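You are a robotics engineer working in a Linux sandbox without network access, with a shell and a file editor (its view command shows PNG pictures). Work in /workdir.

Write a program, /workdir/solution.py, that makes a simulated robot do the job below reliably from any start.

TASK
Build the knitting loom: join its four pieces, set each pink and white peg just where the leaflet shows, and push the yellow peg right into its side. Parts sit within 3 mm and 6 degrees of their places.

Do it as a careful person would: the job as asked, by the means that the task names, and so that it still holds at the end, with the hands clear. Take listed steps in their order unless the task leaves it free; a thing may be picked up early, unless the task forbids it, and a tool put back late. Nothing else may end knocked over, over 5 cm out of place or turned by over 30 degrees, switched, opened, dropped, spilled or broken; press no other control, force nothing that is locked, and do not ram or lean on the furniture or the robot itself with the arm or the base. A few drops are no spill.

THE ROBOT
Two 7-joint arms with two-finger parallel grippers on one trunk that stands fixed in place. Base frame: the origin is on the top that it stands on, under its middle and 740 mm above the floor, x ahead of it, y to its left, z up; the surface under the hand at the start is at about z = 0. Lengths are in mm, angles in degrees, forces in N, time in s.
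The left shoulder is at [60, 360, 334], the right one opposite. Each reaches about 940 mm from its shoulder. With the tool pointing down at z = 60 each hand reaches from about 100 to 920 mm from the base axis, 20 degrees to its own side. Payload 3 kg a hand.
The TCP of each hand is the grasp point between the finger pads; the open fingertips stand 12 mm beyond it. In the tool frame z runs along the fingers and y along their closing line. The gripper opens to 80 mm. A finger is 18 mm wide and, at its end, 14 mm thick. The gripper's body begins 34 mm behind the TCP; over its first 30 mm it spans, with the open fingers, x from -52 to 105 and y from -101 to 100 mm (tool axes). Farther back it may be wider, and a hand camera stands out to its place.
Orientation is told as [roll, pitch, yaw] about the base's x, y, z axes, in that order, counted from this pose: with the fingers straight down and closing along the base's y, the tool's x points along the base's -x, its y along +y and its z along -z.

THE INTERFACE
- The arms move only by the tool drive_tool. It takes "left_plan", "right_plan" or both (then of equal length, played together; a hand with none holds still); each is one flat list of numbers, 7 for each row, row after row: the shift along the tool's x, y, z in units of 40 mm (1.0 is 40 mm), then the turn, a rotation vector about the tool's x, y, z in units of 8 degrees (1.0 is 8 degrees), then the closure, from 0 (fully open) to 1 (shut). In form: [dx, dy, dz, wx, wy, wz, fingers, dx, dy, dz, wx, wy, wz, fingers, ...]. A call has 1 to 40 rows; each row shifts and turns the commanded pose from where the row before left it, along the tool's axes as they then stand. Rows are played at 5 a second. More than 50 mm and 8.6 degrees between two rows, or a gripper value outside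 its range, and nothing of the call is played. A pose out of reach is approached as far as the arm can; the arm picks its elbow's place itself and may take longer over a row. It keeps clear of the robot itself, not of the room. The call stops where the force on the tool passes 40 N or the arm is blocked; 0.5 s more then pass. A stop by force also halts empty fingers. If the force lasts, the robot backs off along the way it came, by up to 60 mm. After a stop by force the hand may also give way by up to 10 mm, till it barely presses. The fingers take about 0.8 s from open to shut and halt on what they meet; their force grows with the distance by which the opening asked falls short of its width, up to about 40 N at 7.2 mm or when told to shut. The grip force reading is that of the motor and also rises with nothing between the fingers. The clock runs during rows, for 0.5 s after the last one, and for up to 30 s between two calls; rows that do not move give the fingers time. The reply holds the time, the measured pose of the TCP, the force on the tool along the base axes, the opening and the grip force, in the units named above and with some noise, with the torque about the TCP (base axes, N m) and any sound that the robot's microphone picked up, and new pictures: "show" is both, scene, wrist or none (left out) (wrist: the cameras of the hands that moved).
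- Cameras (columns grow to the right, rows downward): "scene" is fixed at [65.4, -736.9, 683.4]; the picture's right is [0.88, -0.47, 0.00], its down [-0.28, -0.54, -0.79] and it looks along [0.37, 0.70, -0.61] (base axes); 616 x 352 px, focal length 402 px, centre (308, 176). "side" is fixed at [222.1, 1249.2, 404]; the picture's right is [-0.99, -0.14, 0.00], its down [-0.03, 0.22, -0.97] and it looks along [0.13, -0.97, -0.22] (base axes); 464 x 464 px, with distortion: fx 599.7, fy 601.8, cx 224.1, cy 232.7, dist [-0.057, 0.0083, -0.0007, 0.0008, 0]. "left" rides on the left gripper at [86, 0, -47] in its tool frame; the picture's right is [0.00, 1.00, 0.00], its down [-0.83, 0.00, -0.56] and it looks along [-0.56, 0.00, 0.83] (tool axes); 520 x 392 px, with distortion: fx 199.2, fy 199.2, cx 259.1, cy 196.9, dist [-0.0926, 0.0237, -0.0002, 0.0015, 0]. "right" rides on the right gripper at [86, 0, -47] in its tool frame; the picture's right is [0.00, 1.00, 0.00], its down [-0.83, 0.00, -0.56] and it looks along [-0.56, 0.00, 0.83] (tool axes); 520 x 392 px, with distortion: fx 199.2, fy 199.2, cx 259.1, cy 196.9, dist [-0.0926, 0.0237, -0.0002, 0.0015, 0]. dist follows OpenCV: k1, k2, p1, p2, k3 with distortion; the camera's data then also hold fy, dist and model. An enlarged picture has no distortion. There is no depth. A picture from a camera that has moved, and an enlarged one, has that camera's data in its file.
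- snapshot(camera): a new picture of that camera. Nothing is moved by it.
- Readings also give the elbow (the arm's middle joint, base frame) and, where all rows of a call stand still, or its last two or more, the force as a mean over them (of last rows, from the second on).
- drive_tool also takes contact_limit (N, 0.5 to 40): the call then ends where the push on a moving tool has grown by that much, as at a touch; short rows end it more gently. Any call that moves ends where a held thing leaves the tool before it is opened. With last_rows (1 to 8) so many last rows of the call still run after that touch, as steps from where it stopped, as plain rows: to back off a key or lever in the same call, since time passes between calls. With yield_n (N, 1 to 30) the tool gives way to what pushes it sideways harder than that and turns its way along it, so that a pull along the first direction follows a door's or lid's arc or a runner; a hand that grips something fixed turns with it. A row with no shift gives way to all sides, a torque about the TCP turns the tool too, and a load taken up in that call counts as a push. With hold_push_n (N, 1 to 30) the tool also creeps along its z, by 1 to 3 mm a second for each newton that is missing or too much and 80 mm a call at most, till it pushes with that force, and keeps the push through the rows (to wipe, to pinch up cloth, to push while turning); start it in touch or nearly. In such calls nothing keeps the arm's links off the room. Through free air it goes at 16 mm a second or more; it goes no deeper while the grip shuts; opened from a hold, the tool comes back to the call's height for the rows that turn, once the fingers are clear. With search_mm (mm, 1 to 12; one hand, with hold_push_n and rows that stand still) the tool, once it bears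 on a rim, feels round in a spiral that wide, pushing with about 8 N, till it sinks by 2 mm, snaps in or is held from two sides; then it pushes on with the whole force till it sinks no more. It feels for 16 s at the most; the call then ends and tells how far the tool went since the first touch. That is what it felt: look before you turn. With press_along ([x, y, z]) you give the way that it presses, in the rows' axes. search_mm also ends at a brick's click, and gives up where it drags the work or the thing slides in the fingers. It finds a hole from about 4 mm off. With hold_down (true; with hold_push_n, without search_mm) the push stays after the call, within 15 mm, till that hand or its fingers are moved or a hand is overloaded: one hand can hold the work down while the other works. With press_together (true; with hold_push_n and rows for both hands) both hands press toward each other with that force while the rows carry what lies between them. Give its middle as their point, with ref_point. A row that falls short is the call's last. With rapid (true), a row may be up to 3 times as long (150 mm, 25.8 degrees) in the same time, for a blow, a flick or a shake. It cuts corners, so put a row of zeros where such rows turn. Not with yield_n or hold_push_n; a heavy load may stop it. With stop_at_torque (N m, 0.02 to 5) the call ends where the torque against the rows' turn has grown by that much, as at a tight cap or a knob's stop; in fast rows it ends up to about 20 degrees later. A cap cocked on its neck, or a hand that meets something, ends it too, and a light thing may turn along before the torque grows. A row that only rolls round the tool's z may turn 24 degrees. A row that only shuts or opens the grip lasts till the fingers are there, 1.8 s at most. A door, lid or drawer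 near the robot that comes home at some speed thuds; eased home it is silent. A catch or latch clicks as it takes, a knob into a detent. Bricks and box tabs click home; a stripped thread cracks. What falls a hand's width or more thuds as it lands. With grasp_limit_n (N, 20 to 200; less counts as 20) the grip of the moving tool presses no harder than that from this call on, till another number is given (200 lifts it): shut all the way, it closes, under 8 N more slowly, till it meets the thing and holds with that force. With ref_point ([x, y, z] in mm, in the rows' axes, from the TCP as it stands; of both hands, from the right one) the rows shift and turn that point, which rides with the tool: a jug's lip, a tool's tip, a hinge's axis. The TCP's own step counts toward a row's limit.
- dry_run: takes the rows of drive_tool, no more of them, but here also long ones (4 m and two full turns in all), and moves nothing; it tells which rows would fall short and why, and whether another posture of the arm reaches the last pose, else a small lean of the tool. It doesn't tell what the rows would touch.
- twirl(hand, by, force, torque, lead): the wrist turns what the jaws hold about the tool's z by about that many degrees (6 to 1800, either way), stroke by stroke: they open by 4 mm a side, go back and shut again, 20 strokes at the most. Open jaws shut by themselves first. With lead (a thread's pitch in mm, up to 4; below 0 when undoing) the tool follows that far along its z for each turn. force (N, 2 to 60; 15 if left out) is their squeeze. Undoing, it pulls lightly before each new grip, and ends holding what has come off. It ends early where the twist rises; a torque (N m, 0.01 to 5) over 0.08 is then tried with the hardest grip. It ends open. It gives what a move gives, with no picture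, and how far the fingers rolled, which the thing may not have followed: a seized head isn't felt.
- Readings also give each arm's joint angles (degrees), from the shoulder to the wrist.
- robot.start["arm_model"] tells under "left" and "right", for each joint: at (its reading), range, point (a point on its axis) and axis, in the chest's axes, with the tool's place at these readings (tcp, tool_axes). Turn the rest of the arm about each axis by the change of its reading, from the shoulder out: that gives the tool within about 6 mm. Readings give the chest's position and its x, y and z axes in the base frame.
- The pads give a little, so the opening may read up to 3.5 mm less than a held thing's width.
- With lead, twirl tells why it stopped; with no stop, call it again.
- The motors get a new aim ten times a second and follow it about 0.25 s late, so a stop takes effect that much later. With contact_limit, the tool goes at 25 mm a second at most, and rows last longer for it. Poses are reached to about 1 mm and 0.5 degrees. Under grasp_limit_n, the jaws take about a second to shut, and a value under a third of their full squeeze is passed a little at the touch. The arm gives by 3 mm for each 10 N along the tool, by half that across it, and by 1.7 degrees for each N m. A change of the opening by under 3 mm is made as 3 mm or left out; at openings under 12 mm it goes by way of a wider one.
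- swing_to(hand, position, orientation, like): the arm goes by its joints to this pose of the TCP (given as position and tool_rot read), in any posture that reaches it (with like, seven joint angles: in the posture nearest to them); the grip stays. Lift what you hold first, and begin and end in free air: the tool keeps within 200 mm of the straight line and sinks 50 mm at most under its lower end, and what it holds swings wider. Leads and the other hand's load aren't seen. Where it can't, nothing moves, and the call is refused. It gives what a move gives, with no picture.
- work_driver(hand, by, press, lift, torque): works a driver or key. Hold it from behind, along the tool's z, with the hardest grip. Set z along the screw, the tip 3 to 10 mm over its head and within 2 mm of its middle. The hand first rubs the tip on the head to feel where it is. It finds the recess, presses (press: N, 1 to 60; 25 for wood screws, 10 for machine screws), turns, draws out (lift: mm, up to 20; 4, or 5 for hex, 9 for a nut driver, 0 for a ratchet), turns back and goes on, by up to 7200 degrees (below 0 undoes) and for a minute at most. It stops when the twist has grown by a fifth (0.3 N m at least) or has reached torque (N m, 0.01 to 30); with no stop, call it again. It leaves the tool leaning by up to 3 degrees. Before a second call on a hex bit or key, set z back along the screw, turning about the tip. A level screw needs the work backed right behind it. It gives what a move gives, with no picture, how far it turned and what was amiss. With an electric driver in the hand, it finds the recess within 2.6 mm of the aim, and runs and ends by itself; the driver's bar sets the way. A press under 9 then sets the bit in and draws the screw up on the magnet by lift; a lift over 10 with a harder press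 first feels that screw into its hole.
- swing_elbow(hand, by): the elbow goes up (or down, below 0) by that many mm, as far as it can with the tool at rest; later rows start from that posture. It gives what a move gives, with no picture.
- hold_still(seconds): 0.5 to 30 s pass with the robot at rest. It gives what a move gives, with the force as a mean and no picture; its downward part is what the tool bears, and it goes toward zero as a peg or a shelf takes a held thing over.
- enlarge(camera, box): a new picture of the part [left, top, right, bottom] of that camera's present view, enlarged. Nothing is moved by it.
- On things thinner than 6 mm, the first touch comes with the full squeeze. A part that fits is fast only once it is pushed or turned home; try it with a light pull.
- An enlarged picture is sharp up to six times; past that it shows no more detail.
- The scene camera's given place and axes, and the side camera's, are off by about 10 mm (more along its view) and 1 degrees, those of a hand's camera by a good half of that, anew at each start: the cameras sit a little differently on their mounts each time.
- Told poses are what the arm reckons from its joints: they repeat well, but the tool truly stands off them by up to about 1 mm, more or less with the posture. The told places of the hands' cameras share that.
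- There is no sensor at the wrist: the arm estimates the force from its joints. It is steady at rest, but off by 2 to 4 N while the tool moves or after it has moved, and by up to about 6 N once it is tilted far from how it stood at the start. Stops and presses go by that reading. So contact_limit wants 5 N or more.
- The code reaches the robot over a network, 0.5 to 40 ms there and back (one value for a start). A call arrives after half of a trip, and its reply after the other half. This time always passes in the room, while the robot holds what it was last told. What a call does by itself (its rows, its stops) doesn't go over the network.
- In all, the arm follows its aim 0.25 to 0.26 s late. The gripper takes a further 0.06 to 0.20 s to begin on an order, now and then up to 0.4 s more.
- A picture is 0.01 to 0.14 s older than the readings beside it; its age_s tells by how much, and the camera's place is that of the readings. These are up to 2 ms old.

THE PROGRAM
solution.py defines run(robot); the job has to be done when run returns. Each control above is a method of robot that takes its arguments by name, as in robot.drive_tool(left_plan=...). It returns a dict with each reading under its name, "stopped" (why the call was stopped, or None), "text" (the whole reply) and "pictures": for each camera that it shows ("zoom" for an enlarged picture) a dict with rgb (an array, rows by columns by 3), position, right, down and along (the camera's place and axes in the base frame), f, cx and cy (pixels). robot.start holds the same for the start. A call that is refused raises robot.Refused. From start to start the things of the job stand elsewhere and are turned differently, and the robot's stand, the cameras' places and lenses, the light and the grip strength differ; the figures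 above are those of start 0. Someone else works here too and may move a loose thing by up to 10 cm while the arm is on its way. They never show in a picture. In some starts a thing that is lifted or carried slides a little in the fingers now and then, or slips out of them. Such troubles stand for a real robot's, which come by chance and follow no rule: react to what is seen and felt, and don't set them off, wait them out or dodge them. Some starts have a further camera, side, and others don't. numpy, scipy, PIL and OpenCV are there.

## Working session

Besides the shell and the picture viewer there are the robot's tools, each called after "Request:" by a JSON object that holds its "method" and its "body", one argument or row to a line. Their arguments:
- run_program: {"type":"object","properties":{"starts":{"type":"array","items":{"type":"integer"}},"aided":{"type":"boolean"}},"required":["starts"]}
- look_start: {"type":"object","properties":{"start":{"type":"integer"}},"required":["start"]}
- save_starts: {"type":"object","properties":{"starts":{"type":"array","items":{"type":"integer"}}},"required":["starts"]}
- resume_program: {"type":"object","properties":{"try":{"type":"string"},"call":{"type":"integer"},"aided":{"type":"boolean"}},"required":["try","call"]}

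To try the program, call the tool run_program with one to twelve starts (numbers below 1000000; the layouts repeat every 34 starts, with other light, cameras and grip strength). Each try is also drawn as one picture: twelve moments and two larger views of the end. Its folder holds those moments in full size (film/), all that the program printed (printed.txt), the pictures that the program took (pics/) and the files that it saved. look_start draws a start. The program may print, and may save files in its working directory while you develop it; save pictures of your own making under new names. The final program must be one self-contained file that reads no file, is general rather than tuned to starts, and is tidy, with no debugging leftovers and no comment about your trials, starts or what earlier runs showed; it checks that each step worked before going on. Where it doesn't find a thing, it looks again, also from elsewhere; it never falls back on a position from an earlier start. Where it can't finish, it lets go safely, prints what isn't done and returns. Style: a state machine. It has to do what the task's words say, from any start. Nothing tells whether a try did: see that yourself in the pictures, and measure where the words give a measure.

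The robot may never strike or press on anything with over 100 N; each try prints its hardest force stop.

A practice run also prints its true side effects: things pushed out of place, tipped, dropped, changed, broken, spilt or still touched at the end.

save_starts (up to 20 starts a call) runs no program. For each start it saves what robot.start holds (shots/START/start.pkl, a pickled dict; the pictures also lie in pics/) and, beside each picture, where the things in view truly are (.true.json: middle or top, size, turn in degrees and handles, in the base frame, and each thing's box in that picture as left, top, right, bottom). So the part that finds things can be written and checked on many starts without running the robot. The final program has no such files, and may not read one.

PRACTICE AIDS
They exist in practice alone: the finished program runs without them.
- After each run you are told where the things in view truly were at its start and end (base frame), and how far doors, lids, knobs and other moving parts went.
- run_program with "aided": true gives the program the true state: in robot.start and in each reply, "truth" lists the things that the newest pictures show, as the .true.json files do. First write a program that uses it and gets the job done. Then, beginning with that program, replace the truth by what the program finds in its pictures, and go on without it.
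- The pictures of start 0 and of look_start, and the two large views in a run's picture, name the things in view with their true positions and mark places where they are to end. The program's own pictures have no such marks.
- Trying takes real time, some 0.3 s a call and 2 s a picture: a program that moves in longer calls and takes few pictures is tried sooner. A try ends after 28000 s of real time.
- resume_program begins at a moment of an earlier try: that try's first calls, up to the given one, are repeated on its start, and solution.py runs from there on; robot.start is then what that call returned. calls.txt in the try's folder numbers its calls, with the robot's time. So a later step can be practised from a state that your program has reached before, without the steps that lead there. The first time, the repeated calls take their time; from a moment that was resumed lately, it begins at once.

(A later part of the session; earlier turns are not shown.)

```bash
cd /workdir && ls -la . src dev && wc -l src/*.py
```

```text
.:
total 100
drwxr-xr-x  8 agent agent  4096 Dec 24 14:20 .
drwxr-xr-x 22 root  root   4096 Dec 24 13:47 ..
drwxr-xr-x  2 agent agent  4096 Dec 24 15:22 dev
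drwxr-xr-x  2 agent agent  4096 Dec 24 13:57 pics
drwxr-xr-x 34 agent agent  4096 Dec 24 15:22 runs
drwxr-xr-x 36 agent agent  4096 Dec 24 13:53 shots
-rw-r--r--  1 agent agent 56285 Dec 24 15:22 solution.py
drwxr-xr-x  2 agent agent  4096 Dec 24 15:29 src
drwxr-xr-x  3 agent agent  4096 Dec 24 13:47 start0
-rw-r--r--  1 agent agent   745 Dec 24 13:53 tr.py

dev:
total 11272
drwxr-xr-x 2 agent agent    4096 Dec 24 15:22 .
drwxr-xr-x 8 agent agent    4096 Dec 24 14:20 ..
-rwxr-xr-x 1 agent agent     302 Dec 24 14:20 build.sh
-rw-r--r-- 1 agent agent    3969 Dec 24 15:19 cal0.pkl
-rw-r--r-- 1 agent agent    3969 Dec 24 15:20 cal1.pkl
-rw-r--r-- 1 agent agent    3969 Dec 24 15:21 cal10.pkl
-rw-r--r-- 1 agent agent    3969 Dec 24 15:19 cal12.pkl
-rw-r--r-- 1 agent agent    3969 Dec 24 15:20 cal14.pkl
-rw-r--r-- 1 agent agent    3969 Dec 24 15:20 cal17.pkl
-rw-r--r-- 1 agent agent    3969 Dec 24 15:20 cal2.pkl
-rw-r--r-- 1 agent agent    3969 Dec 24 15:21 cal22.pkl
-rw-r--r-- 1 agent agent    3969 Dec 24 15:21 cal23.pkl
-rw-r--r-- 1 agent agent    3969 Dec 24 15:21 cal25.pkl
-rw-r--r-- 1 agent agent    3969 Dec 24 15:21 cal4.pkl
-rw-r--r-- 1 agent agent    3969 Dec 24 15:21 cal8.pkl
-rw-r--r-- 1 agent agent     356 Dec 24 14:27 cam11.pkl
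-rw-r--r-- 1 agent agent  267894 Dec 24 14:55 clut0.pkl
-rw-r--r-- 1 agent agent  265046 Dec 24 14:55 clut1.pkl
-rw-r--r-- 1 agent agent  517758 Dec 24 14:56 clut10.pkl
-rw-r--r-- 1 agent agent  444630 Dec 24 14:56 clut12.pkl
-rw-r--r-- 1 agent agent  491798 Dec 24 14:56 clut14.pkl
-rw-r--r-- 1 agent agent  272478 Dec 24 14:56 clut17.pkl
-rw-r--r-- 1 agent agent  433334 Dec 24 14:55 clut2.pkl
-rw-r--r-- 1 agent agent  249358 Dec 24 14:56 clut22.pkl
-rw-r--r-- 1 agent agent  451702 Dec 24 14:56 clut23.pkl
-rw-r--r-- 1 agent agent  489046 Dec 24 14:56 clut25.pkl
-rw-r--r-- 1 agent agent  518198 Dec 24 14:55 clut4.pkl
-rw-r--r-- 1 agent agent  431238 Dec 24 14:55 clut8.pkl
-rw-r--r-- 1 agent agent     611 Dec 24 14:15 data.py
-rw-r--r-- 1 agent agent    2430 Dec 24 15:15 dbg.py
-rw-r--r-- 1 agent agent    2416 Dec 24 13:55 explib.py
-rw-r--r-- 1 agent agent     350 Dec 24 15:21 fix4.py
-rw-r--r-- 1 agent agent    1229 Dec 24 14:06 geo.pkl
-rw-r--r-- 1 agent agent    5542 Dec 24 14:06 geo.py
-rw-r--r-- 1 agent agent    3356 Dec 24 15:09 h.py
-rw-r--r-- 1 agent agent     553 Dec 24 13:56 mont.py
-rw-r--r-- 1 agent agent     859 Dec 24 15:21 o1.txt
-rw-r--r-- 1 agent agent     864 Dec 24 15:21 o2.txt
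-rw-r--r-- 1 agent agent 6411237 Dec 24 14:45 paddata.pkl
-rw-r--r-- 1 agent agent     229 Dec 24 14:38 r_find.sh
-rw-r--r-- 1 agent agent   51112 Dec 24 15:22 sol.py
-rw-r--r-- 1 agent agent    2485 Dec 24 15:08 t_bev.py
-rw-r--r-- 1 agent agent    3697 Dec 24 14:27 t_cal.py
-rw-r--r-- 1 agent agent    1695 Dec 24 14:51 t_clut.py
-rw-r--r-- 1 agent agent    1178 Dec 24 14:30 t_col.py
-rw-r--r-- 1 agent agent     910 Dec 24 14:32 t_col2.py
-rw-r--r-- 1 agent agent    1486 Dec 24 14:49 t_find.py
-rw-r--r-- 1 agent agent     747 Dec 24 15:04 t_join.py
-rw-r--r-- 1 agent agent     942 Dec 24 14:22 t_leaf.py
-rw-r--r-- 1 agent agent    1750 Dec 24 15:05 t_lens.py
-rw-r--r-- 1 agent agent    1454 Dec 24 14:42 t_pad.py
-rw-r--r-- 1 agent agent    1556 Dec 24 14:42 t_pad2.py
-rw-r--r-- 1 agent agent    1141 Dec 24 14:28 t_peg.py
-rw-r--r-- 1 agent agent     672 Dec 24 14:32 t_plan.py
-rw-r--r-- 1 agent agent    1064 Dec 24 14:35 t_rack.py
-rw-r--r-- 1 agent agent     547 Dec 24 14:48 t_v.py
-rw-r--r-- 1 agent agent     882 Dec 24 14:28 t_yel.py
-rw-r--r-- 1 agent agent     828 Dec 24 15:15 t_yel2.py
-rw-r--r-- 1 agent agent    1311 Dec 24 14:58 x1.py
-rw-r--r-- 1 agent agent    1691 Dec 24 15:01 x2.py
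-rw-r--r-- 1 agent agent    1864 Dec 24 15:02 x3.py
-rw-r--r-- 1 agent agent    2109 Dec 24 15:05 x4.py
-rw-r--r-- 1 agent agent    2289 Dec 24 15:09 x5.py
-rw-r--r-- 1 agent agent    2242 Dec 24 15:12 x6.py
-rw-r--r-- 1 agent agent    1813 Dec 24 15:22 x7.py
-rw-r--r-- 1 agent agent     278 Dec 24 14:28 yel.pkl

src:
total 96
drwxr-xr-x 2 agent agent  4096 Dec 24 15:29 .
drwxr-xr-x 8 agent agent  4096 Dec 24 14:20 ..
-rw-r--r-- 1 agent agent  3211 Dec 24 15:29 00_head.py
-rw-r--r-- 1 agent agent 10296 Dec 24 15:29 10_shapes.py
-rw-r--r-- 1 agent agent 12772 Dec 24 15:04 20_vision.py
-rw-r--r-- 1 agent agent 16122 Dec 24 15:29 30_finding.py
-rw-r--r-- 1 agent agent  7477 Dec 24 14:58 40_arms.py
-rw-r--r-- 1 agent agent  4849 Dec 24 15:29 50_world.py
-rw-r--r-- 1 agent agent  4542 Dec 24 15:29 55_loom.py
-rw-r--r-- 1 agent agent 13258 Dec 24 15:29 60_planning.py
  111 src/00_head.py
  230 src/10_shapes.py
  269 src/20_vision.py
  315 src/30_finding.py
  161 src/40_arms.py
   85 src/50_world.py
   99 src/55_loom.py
  249 src/60_planning.py
 1519 total
```

```bash
cd /workdir && cat src/00_head.py src/10_shapes.py
```

```text
"""Builds the knitting loom with two arms.  Lengths are in mm, angles in degrees, forces in N.

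The hand cameras map the table and are calibrated on the fingers and the pieces.  A state machine then
lays the purple bar on a free spot, lowers the two bends and the teal bar onto their dovetails, sets the
pink and the white pegs and pushes the yellow peg in.  Every step is aimed and checked by camera.
"""
import itertools
import math
from collections import Counter
from dataclasses import dataclass, field, replace
from enum import Enum, auto
from functools import cached_property

import cv2
import numpy as np
from numpy.linalg import inv
from scipy.optimize import least_squares
from scipy.spatial import cKDTree
from scipy.spatial.transform import Rotation


# ---------------------------------------------------------------- poses (4 x 4 matrices)

def frame(x=0.0, y=0.0, z=0.0, yaw=0.0, pitch=0.0, roll=0.0):
    cy, sy, cp, sp, cr, sr = (f(math.radians(a)) for a in (yaw, pitch, roll) for f in (math.cos, math.sin))
    return np.array([[cy * cp, cy * sp * sr - sy * cr, cy * sp * cr + sy * sr, x],
                     [sy * cp, sy * sp * sr + cy * cr, sy * sp * cr - cy * sr, y],
                     [-sp, cp * sr, cp * cr, z],
                     [0.0, 0.0, 0.0, 1.0]])


FINGERS_DOWN = frame(pitch=180)


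def tool_frame(x, y, z, yaw, lean=0.0):
    """A tool pose; a positive lean about the closing line raises the camera's side."""
    return frame(x, y, z, yaw, lean) @ FINGERS_DOWN


def twist(six):
    """The pose made of a shift and a rotation vector."""
    pose = np.eye(4)
    pose[:3, :3] = cv2.Rodrigues(np.radians(np.asarray(six[3:], float)))[0]
    pose[:3, 3] = six[:3]
    return pose


def untwist(pose):
    return np.r_[pose[:3, 3], Rotation.from_matrix(pose[:3, :3]).as_rotvec(degrees=True)]


def carry(pose, points):
    return np.asarray(points, float) @ pose[:3, :3].T + pose[:3, 3]


def shifted(pose, by):
    moved = pose.copy()
    moved[:3, 3] += by
    return moved


def raised(pose, by):
    return shifted(pose, (0, 0, by))


def heading(vector):
    return math.degrees(math.atan2(vector[1], vector[0]))


def yaw_of(pose):
    return heading(pose[:2, 0])


def wrap(angle):
    return (angle + 180) % 360 - 180


def norm(vector):
    return float(np.linalg.norm(vector))


def angle_between(a, b):
    return math.degrees(math.atan2(norm(np.cross(a, b)), np.dot(a, b)))


def apart(a, b):
    """The horizontal distance between two poses."""
    return norm(a[:2, 3] - b[:2, 3])


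def levelled(pose, z=0.0):
    return frame(pose[0, 3], pose[1, 3], z, yaw_of(pose))


def cube(middle, half):
    return box_corners([(-half, half)] * 3) + middle


def box_corners(box):
    return np.array(list(itertools.product(*box)), float)


def box_distance(points, boxes):
    """Signed distances (points by boxes) to boxes given as ((x0, x1), (y0, y1), (z0, z1))."""
    boxes = np.asarray(boxes, float)
    beyond = np.abs(points[:, None] - boxes.mean(2)) - (boxes[:, :, 1] - boxes[:, :, 0]) / 2
    return np.sqrt((np.maximum(beyond, 0) ** 2).sum(2)) + np.minimum(beyond.max(2), 0)


def ramp(value, zero, one):
    return np.clip((value - zero) / (one - zero), 0, 1)
# ---------------------------------------------------------------- the parts

HEIGHT = 22.0
BEVEL = 0.6
PEG_LENGTH = 52.5
PEG_TIP = 14.0


@dataclass
class Contour:
    """Points on the edges that a camera sees, in the shape's own frame."""
    points: np.ndarray
    tangents: np.ndarray
    outward: np.ndarray
    kinds: np.ndarray

    SKYLINE, CREASE, HOLE = range(3)

    def select(self, keep):
        return Contour(self.points[keep], self.tangents[keep], self.outward[keep], self.kinds[keep])


class Prism:
    """A flat part: an anticlockwise outline drawn up from z = 0, with chamfered holes."""
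    CELL = 0.25
    REACH = 91

    def __init__(self, outline, holes=(), height=HEIGHT, all_drilled=True):
        self.outline = np.array(outline, float)
        self.holes = np.array(holes if all_drilled else (), float).reshape(-1, 2)
        self.peg_seats = [frame(x, y, height - PEG_TIP) for x, y in holes]
        self.height = height
        self.box = (*zip(self.outline.min(0), self.outline.max(0)), (0, height))
        self.middle = np.mean(self.box, 1)
        self.bounds = np.vstack([np.c_[self.outline, np.full(len(self.outline), z)] for z in (0, height)])
        self.rim, self.along = self._walk_round()
        self.mask = np.zeros((int(2 * self.REACH / self.CELL),) * 2, np.uint8)
        cv2.fillPoly(self.mask, [np.int32(np.round((self.outline + self.REACH) / self.CELL))], 1)
        self.mask = cv2.erode(self.mask, np.ones((3, 3)))
        grid = np.mgrid[-self.REACH:self.REACH:7, -self.REACH:self.REACH:7].reshape(2, -1).T
        self.face = grid[self.covers(grid)].astype(float)
        plan = np.vstack([self.face, self.rim[::2]])
        self.balls = np.vstack([np.c_[plan, np.full(len(plan), height), np.zeros(len(plan))],
                                np.c_[self.rim[::2], np.tile([height / 2, 0], (len(self.rim[::2]), 1))]])

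    def _walk_round(self):
        points, tangents = [], []
        for a, b in zip(self.outline, np.roll(self.outline, -1, 0)):
            length = norm(b - a)
            steps = [length / 2] if length < 4 else np.linspace(1.2, length - 1.2, round(length / 2.2))
            points += [a + (b - a) * s / length for s in steps]
            tangents += [(b - a) / length] * len(steps)
        return np.array(points), np.array(tangents)

    def covers(self, points):
        cells = np.clip(np.round((points[..., :2] + self.REACH) / self.CELL).astype(int), 0, len(self.mask) - 1)
        return self.mask[cells[..., 1], cells[..., 0]] > 0

    def hides(self, points, eye):
        """Which points lie behind this part as seen from the eye."""
        levels = np.linspace(0.5, self.height, 8)
        share = (levels - points[:, 2:]) / np.maximum(eye[2] - points[:, 2:], 1e-6)
        crossings = points[:, None] + share[..., None] * (eye - points)[:, None]
        return (self.covers(crossings) & (share > 0.004) & (share < 1)).any(1)

    def contour(self, eye):
        count = len(self.rim)
        tangents = np.c_[self.along, np.zeros(count)]
        outward = np.cross(tangents, [0, 0, 1])
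        top, foot = (np.c_[self.rim, np.full(count, z)] for z in (self.height, BEVEL))
        facing = ((eye - top) * outward).sum(1) / np.linalg.norm(eye - top, axis=1)
        wall = facing > 0.06
        top[wall, 2] -= BEVEL / 3
        sharp = wall | (facing < 0.005)
        seen = wall & ~self.hides(foot, eye)
        points = [top[sharp], foot[seen]]
        directions = [tangents[sharp], tangents[seen]]
        kinds = [np.where(wall[sharp], Contour.CREASE, Contour.SKYLINE), np.full(seen.sum(), Contour.SKYLINE)]
        for hole in self.holes:
            bore = bore_contour(np.r_[hole, self.height], eye)
            points.append(bore.points)
            directions.append(bore.tangents)
            kinds.append(bore.kinds)
        directions = np.vstack(directions)
        return Contour(np.vstack(points), directions, np.cross(directions, [0, 0, 1]), np.concatenate(kinds))


def bore_contour(mouth, eye, count=20):
    """The lower edge of the chamfer of an upright hole, as far as the rim leaves it in sight."""
    turn = np.arange(count) * 2 * np.pi / count
    radial = np.c_[np.cos(turn), np.sin(turn), np.zeros(count)]
    points = mouth + 4.1 * radial - [0, 0, 1]
    sight = eye - points
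    seen = (sight * radial).sum(1) < 1.05 * sight[:, 2]
    return Contour(points, np.cross(radial, [0, 0, 1]), -radial, np.full(count, Contour.HOLE)).select(seen)


class Turned:
    """A round part along z, tip at the origin, made of convex sections given as (z, radius) lists."""

    def __init__(self, sections):
        turn = np.arange(48) * 2 * np.pi / 48
        self.sections = [np.vstack([np.c_[r * np.cos(turn), r * np.sin(turn), np.full(48, z)] for z, r in section])
                         for section in sections]
        self.profile = np.array([ring for section in sections for ring in section], float)
        widest, length = self.profile[:, 1].max(), self.profile[:, 0].max()
        self.box = ((-widest, widest), (-widest, widest), (0, length))
        self.middle = np.mean(self.box, 1)
        self.bounds = np.vstack(self.sections)[::4]
        self.balls = np.array([[0, 0, z, r] for z, r in
                               [(4, 4.5), (9, 4.5), (16, 6.3), (23, 6.3), (30, 6.3), (37, 6.3), (length - 6.5, 7.8)]])

    def radius(self, z):
        return np.interp(z, self.profile[:, 0] + np.arange(len(self.profile)) * 1e-6, self.profile[:, 1], 0, 0)

    def hides(self, points, eye):
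        sight = eye - points
        share = np.clip(-(points[:, :2] * sight[:, :2]).sum(1) / ((sight[:, :2] ** 2).sum(1) + 1e-9), 0, 1)
        length = np.linalg.norm(sight, axis=1, keepdims=True)
        near = points[:, None] + (share[:, None] + np.linspace(-12, 12, 9) / length)[..., None] * sight[:, None]
        radius = self.radius(near[..., 2])
        return ((radius > 0) & (np.hypot(near[..., 0], near[..., 1]) < radius + 0.6)).any(1) & (share > 0)

    def contour(self, eye):
        ahead = (self.middle - eye) / norm(self.middle - eye)
        across = np.cross(ahead, [0.01, 0.007, 1])
        across /= norm(across)
        axes = np.c_[across, np.cross(ahead, across)]

        def flatten(points):
            return np.float32(1000 * ((points - eye) @ axes) / ((points - eye) @ ahead)[:, None])

        hulls = [section[cv2.convexHull(flatten(section), returnPoints=False)[:, 0]] for section in self.sections]
        outlines = [flatten(hull) for hull in hulls]
        points, tangents, outward = [], [], []
        for index, hull in enumerate(hulls):
            loop = np.vstack([hull, hull[:1]])
            run = np.r_[0, np.cumsum(np.linalg.norm(np.diff(loop, axis=0) @ axes, axis=1))]
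            marks = np.arange(0.3, run[-1], 0.8)
            here = np.column_stack([np.interp(marks, run, loop[:, k]) for k in range(3)])
            along = np.diff(loop, axis=0)[np.searchsorted(run, marks, side="right") - 1]
            along /= np.linalg.norm(along, axis=1, keepdims=True)
            out = np.cross(along, ahead)
            out *= np.sign((out * (here - hull.mean(0))).sum(1))[:, None]
            free = np.all([outside(flatten(here), other) > 2 for k, other in enumerate(outlines) if k != index], axis=0)
            points.append(here[free])
            tangents.append(along[free])
            outward.append(out[free])
        points = np.vstack(points)
        return Contour(points, np.vstack(tangents), np.vstack(outward), np.full(len(points), Contour.SKYLINE))


def outside(points, hull):
    """How far points lie outside a convex polygon that runs anticlockwise."""
    normals = (np.roll(hull, -1, 0) - hull)[:, ::-1] * [1, -1]
    normals = normals / (np.linalg.norm(normals, axis=1, keepdims=True) + 1e-9)
    return (points @ normals.T - (hull * normals).sum(1)).max(1)


def arc(radius, first, last, count, x=0.0):
    return [(x + radius * math.cos(a), radius * math.sin(a)) for a in np.radians(np.linspace(first, last, count))]


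def bar_outline():
    end = [(56.9, -15), (56.9, -4.95), (66.9, -7.9), (66.9, 7.9), (56.9, 4.95), (56.9, 15)]
    return end + [(-x, -y) for x, y in end]


def bend_outline():
    def socket(y):
        return [(0.2, y + 5.35), (10.3, y + 8.4), (10.3, y - 8.4), (0.2, y - 5.35)]
    return arc(64.9, -89.82, 89.82, 61) + socket(50) + arc(35.1, 89.67, -89.67, 37) + socket(-50)


def rectangle(length, width):
    return [(length / 2, -width / 2), (length / 2, width / 2), (-length / 2, width / 2), (-length / 2, -width / 2)]


BAR = Prism(bar_outline(), [(-38, 0), (0, 0), (38, 0)])
BEND = Prism(bend_outline(), arc(50, -67.5, 67.5, 4))
RACK = Prism(rectangle(169.6, 79.5), list(itertools.product((-66, -22, 22, 66), (-22, 22))), 24.0, all_drilled=False)
CRADLE = Prism(rectangle(46, 46), height=16.0)
PEG = Turned([[(0, 3.1), (0.9, 4), (PEG_TIP, 4)],
              [(PEG_TIP, 6), (44, 6)],
              [(44, 6), (47, 7.3), (50, 6.9), (PEG_LENGTH, 3.9)]])
SIDE_HOLE = frame(19, -15, 11, yaw=-90, pitch=90)


@dataclass(eq=False)
class Thing:
    shape: object
    colour: str
    pose: np.ndarray

    @property
    def place(self):
        return carry(self.pose, self.shape.middle)

    @property
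    def bounds(self):
        return carry(self.pose, self.shape.bounds)

    @property
    def upright(self):
        return self.pose[2, 2] > 0.9

    @property
    def name(self):
        return f"{self.colour} {'peg' if self.shape is PEG else 'bend' if self.shape is BEND else 'bar'}"

    def balls(self):
        """Balls (x, y, z, radius) that stand for the thing in checks for clearance."""
        return np.c_[carry(self.pose, self.shape.balls[:, :3]), self.shape.balls[:, 3]]


class Group:
    """Things taken as one rigid shape, whose frame is the base's."""

    def __init__(self, things):
        self.things = things
        self.bounds = np.vstack([thing.bounds for thing in things])
        self.middle = self.bounds.mean(0)

    def contour(self, eye):
        parts = []
        for thing in self.things:
            own = thing.shape.contour(carry(inv(thing.pose), eye))
            turn = thing.pose[:3, :3].T
            parts.append((carry(thing.pose, own.points), own.tangents @ turn, own.outward @ turn, own.kinds))
        return Contour(*map(np.concatenate, zip(*parts)))
```

```bash
cd /workdir && cat src/20_vision.py
```

```text
# ---------------------------------------------------------------- the hand and its camera

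MOUNT = frame(85.8, 0, -47.1, yaw=90, roll=-34.23)
OPEN = 80.0
BODY_BOXES = [((-18, 18), (-101, 101), (-48, -34)),
              ((-24, 24), (-104, 104), (-100, -46)),
              ((-53, -28), (-14, 14), (-77, -45)),
              ((72, 100), (-14, 14), (-70, -47)),
              ((86, 110), (-14, 14), (-84, -58)),
              ((24, 80), (-8, 8), (-106, -66)),
              ((-48, 48), (-82, 82), (-150, -100))]


def finger_boxes(width):
    """Boxes in the tool's frame: for each finger its tip, its slanting middle and its root."""
    boxes = []
    for inner, outer, thick, heights in ((0, 14.5, 9, (-7, 12)), (7, 20, 10, (-14, -7)), (10, 26, 10.5, (-34, -14))):
        boxes += [((-thick, thick), sorted((side * (width / 2 + inner), side * (width / 2 + outer))), heights)
                  for side in (-1, 1)]
    return boxes


def hand_boxes(width):
    return finger_boxes(width) + BODY_BOXES


# Each colour is a product of tests on a pixel's tints (see View.tints), counted from the table's.
COLOURS = {
    "teal": lambda r, b, light: (ramp(-r, 0.1, 0.3), ramp(b + 0.25 * r, 0.1, 0)),
    "purple": lambda r, b, light: (ramp(b, 0.04, 0.16), ramp(r, 0.08, 0.24), ramp(b - 0.45 * r, -0.08, 0)),
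    "pink": lambda r, b, light: (ramp(r, 0.28, 0.55), ramp(b - 0.3 * r, -0.42, -0.3), ramp(b - 0.45 * r, 0, -0.08)),
    "yellow": lambda r, b, light: (ramp(-b - 1.5 * r, 0.05, 0.3), ramp(-b, 0.4, 0.7), ramp(r, 0.05, 0.15)),
    "wood": lambda r, b, light: (ramp(r - b - 0.2 * np.clip(light, -0.8, 0), 0.4, 0.53), ramp(-b, 0.14, 0.22),
                                 ramp(-b - 1.5 * r, 0.25, 0.1)),
    "white": lambda r, b, light: (ramp(r - b + 0.4 * np.clip(light, 0, 0.3), 0.06, 0.22),
                                  ramp(r - b - 0.2 * np.clip(light, -0.8, 0), 0.53, 0.4),
                                  ramp(np.abs(r + b), 0.2, 0.12), ramp(light, -1.0, -0.7)),
    "table": lambda r, b, light: (ramp(r - b, 0.16, 0.1), ramp(np.hypot(r, b), 0.17, 0.11), ramp(light, -1.1, -0.9)),
    "black": lambda r, b, light: (ramp(light, 0.1, -0.9),),
}


class Camera:
    """What is learnt about a hand's camera: its error on the mount and how it renders the table."""

    def __init__(self):
        self.error = np.eye(4)
        self.table = np.zeros(3)


class View:
    """One enlarged, and so undistorted, picture of a hand's camera."""

    def __init__(self, picture, camera, width, robot_balls=()):
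        self.camera = camera
        self.width = width
        self.robot_balls = np.reshape(robot_balls, (-1, 4))
        self.rgb = np.asarray(picture["rgb"])
        self.focal = float(picture["f"])
        self.centre = np.array([picture["cx"], picture["cy"]], float) - 0.5
        self.size = np.array(self.rgb.shape[1::-1])
        u, _, v = np.linalg.svd(np.c_[picture["right"], picture["down"], picture["along"]])
        self.told = np.eye(4)
        self.told[:3, :3], self.told[:3, 3] = u @ v, picture["position"]
        self.tool = self.told @ inv(MOUNT)
        self.maps = {}

    @property
    def pose(self):
        return self.told @ self.camera.error

    @property
    def eye(self):
        return self.pose[:3, 3]

    @property
    def matrix(self):
        lens = np.array([[self.focal, 0, self.centre[0]], [0, self.focal, self.centre[1]], [0, 0, 1]])
        return lens @ inv(self.pose)[:3]

    def project(self, points, pose=None):
        seen = carry(inv(self.pose if pose is None else pose), points)
        return seen[..., :2] / np.maximum(seen[..., 2:], 1) * self.focal + self.centre

    def contains(self, pixels, margin=1.0):
        return ((pixels >= margin) & (pixels <= self.size - 1 - margin)).all(-1)

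    def scale(self, point):
        """Pixels per mm at a point."""
        return self.focal / max(carry(inv(self.pose), point)[2], 20)

    def fill(self, mask, points, value):
        """Paints the convex outline of some points into a mask."""
        cv2.fillConvexPoly(mask, cv2.convexHull(np.int32(np.round(self.project(points)))), value)

    def behind_robot(self, points):
        """Which points have an arm or this camera's own hand in front of them."""
        middles, radii = self.robot_balls[:, :3] - self.eye, self.robot_balls[:, 3]
        rays = points - self.eye
        grazing = np.sqrt(np.maximum((middles ** 2).sum(1) - radii ** 2, 1))
        arms = rays @ middles.T > np.outer(np.linalg.norm(rays, axis=1), grazing)
        boxes = np.array(finger_boxes(self.width) + BODY_BOXES[:2], float) + [-1.2, 1.2]
        eye = carry(inv(self.tool), self.eye)
        low, high = ((boxes[..., k] - eye) / (rays @ self.tool[:3, :3] + 1e-9)[:, None] for k in (0, 1))
        enter, leave = np.minimum(low, high).max(2), np.maximum(low, high).min(2)
        return arms.any(1) | ((enter < leave) & (enter > 0) & (enter < 1)).any(1)

    @cached_property
    def clear(self):
        """1 where the picture shows the room, 0 where the robot is in the way."""
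        pixels = np.mgrid[:self.size[0]:4, :self.size[1]:4].T + 1.5
        rays = np.dstack([(pixels - self.centre) / self.focal, np.ones(pixels.shape[:2])])
        blocked = self.behind_robot(carry(self.pose, 1000 * rays.reshape(-1, 3))).reshape(pixels.shape[:2])
        return cv2.resize(np.float32(~blocked), tuple(map(int, self.size)), interpolation=cv2.INTER_NEAREST)

    def shows(self, points):
        seen = self.contains(self.project(points), 3)
        if seen.any():
            seen[seen] = ~self.behind_robot(points[seen])
        return seen

    @cached_property
    def smooth(self):
        return cv2.GaussianBlur(np.float32(self.rgb), (0, 0), 0.8)

    @property
    def tints(self):
        """Logarithms of red over green, blue over green, and green."""
        red, green, blue = cv2.split(np.log(self.smooth + 4))
        return np.dstack([red - green, blue - green, green])

    def likeness(self, colour):
        """For each pixel, from 0 to 1, how well it matches a colour."""
        if colour not in self.maps:
            tints = cv2.split(np.float32(self.tints - self.camera.table))
            self.maps[colour] = np.float32(math.prod(COLOURS[colour](*tints)))
        return self.maps[colour]

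    def sample(self, image, pixels):
        if not len(pixels):
            return np.zeros(pixels.shape[:-1] + image.shape[2:], np.float32)
        grid = np.float32(pixels).reshape(len(pixels), -1, 2)
        values = cv2.remap(image, grid, None, cv2.INTER_LINEAR, borderMode=cv2.BORDER_REPLICATE)
        return values.reshape(pixels.shape[:-1] + image.shape[2:])

    def share(self, colour, points):
        """How much of the colour is seen at these points; None if most of them are out of sight."""
        seen = self.shows(points)
        if seen.mean() < 0.5:
            return None
        return float(self.sample(self.likeness(colour), self.project(points[seen])).mean())


# ---------------------------------------------------------------- fitting shapes to pictures

@dataclass
class Matches:
    """Edge points of a shape, the pixels where they were found, and the edges' normals in the picture."""
    view: View
    points: np.ndarray
    pixels: np.ndarray
    normals: np.ndarray
    sought: int

    def misses(self, pose, camera_pose=None):
        return ((self.view.project(carry(pose, self.points), camera_pose) - self.pixels) * self.normals).sum(1)


def peak_offsets(strength, offsets):
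    """For each row the place of its highest value, between the samples, and that value."""
    rows = np.arange(len(strength))
    best = np.clip(strength.argmax(1), 1, len(offsets) - 2)
    before, peak, after = (strength[rows, best + k] for k in (-1, 0, 1))
    nudge = np.clip((before - after) / np.minimum(2 * (before - 2 * peak + after), -1e-9), -1, 1)
    return offsets[best] + nudge * (offsets[1] - offsets[0]), np.where((peak >= before) & (peak >= after), peak, 0)


def in_sight(view, points, others):
    seen = view.shows(points)
    for other in others:
        back = inv(other.pose)
        seen[seen] = ~other.shape.hides(carry(back, points[seen]), carry(back, view.eye))
    return seen


def visible_contour(view, shape, pose, others=()):
    contour = shape.contour(carry(inv(pose), view.eye))
    return contour.select(in_sight(view, carry(pose, contour.points), others))


def match_edges(view, contour, pose, colours, reach):
    """Looks for a contour's edges within `reach` pixels: from afar by colour, close by by contrast."""
    coarse = reach > 3
    if coarse:
        contour = contour.select(contour.kinds != Contour.CREASE)
    if not len(contour.points):
        return Matches(view, contour.points, np.zeros((0, 2)), np.zeros((0, 2)), 0)
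    pixels = view.project(carry(pose, contour.points))
    along, outward = (view.project(carry(pose, contour.points + 0.1 * d)) - pixels
                      for d in (contour.tangents, contour.outward))
    normals = along[:, ::-1] * [1, -1] / (np.linalg.norm(along, axis=1, keepdims=True) + 1e-9)
    normals *= np.sign((normals * outward).sum(1))[:, None]

    step, side = (0.5, 4) if coarse else (0.25, 4)
    count = math.ceil(reach / step)
    offsets = np.arange(-count, count + 1) * step
    line = pixels[:, None] + (np.arange(-count - side, count + side + 1) * step)[:, None] * normals[:, None]
    own = sum(view.sample(view.likeness(colour), line) for colour in colours)
    rgb = view.sample(view.smooth, line)
    inner, outer = slice(0, -2 * side), slice(2 * side, None)
    change = rgb[:, inner] - rgb[:, outer]
    darker = change.mean(2) / (rgb[:, inner].mean(2) + 10)
    is_hole = (contour.kinds == Contour.HOLE)[:, None]
    if coarse:
        strength = np.where(is_hole, 1.2 * darker * own[:, inner], own[:, inner] - own[:, outer])
        found, peak = peak_offsets(strength * (1 - 0.4 * (offsets / reach) ** 2), offsets)
        good = peak > 0.22
    else:
        strength = np.linalg.norm(change, axis=2) + np.linalg.norm(change - change.mean(2, keepdims=True), axis=2)
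        strength[is_hole & (darker < 0)] = 0
        found, peak = peak_offsets(strength * (1 - 0.15 * (offsets / reach) ** 2), offsets)
        good = (peak > 9) & (own[:, :side + 1].max(1) > 0.3)
    return Matches(view, contour.points[good], (pixels + found[:, None] * normals)[good], normals[good], len(good))


@dataclass
class Fit:
    pose: np.ndarray
    quality: float
    matches: list = field(default_factory=list)


def solve_pose(matches, pose, guess, pivot, slack, tolerance):
    """Gauss-Newton on the edge misses, held to the guess by `slack` (mm and degrees about the pivot)."""
    for _ in range(4):
        offset = untwist(inv(guess @ pivot) @ pose @ pivot)
        normal, pull = np.diag(1 / np.square(slack)), -offset / np.square(slack)
        nudges = [pose @ pivot @ twist(0.05 * axis) @ inv(pivot) for axis in np.eye(6)]
        for match in matches:
            if len(match.points):
                misses = match.misses(pose)
                slopes = np.column_stack([(match.misses(nudge) - misses) / 0.05 for nudge in nudges])
                weights = min(1, 40 / len(misses)) / (tolerance ** 2 + misses ** 2 * (1 + (misses / tolerance) ** 2 / 9))
                normal = normal + slopes.T @ (slopes * weights[:, None])
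                pull = pull - slopes.T @ (misses * weights)
        pose = pose @ pivot @ twist(np.linalg.solve(normal, pull)) @ inv(pivot)
    return pose


def fit_shape(shape, colours, guess, views, slack, reach, others=(), axes=np.eye(4)):
    """Fits a shape that is within `reach` mm of the guess and perhaps behind some others.

    The slack counts along the given axes.  The quality is the share of the shape's edges that agree.
    """
    middle = carry(guess, shape.middle)
    pivot = inv(guess) @ shifted(axes, middle - axes[:3, 3])
    views = [view for view in views if view.shows(carry(guess, shape.bounds)).mean() > 0.1]
    pose, matches = guess, []
    if views:
        scales = np.array([view.scale(middle) for view in views])
        spans = [reach] * (2 if reach > 9 else 1)
        while spans[-1] * scales.max() > 5:
            spans.append(spans[-1] * 0.6)
        for reaches in [np.maximum(span * scales, 3.5) for span in spans] + [[2.5] * len(views), [1.8] * len(views)]:
            matches = [match_edges(view, visible_contour(view, shape, pose, others), pose, colours, pixels)
                       for view, pixels in zip(views, reaches)]
            pose = solve_pose(matches, pose, guess, pivot, np.asarray(slack, float), max(0.35, max(reaches) / 6))
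    agreeing = sum((np.abs(match.misses(pose)) < 0.9).sum() for match in matches)
    return Fit(pose, agreeing / max(sum(match.sought for match in matches), 25), matches)
```

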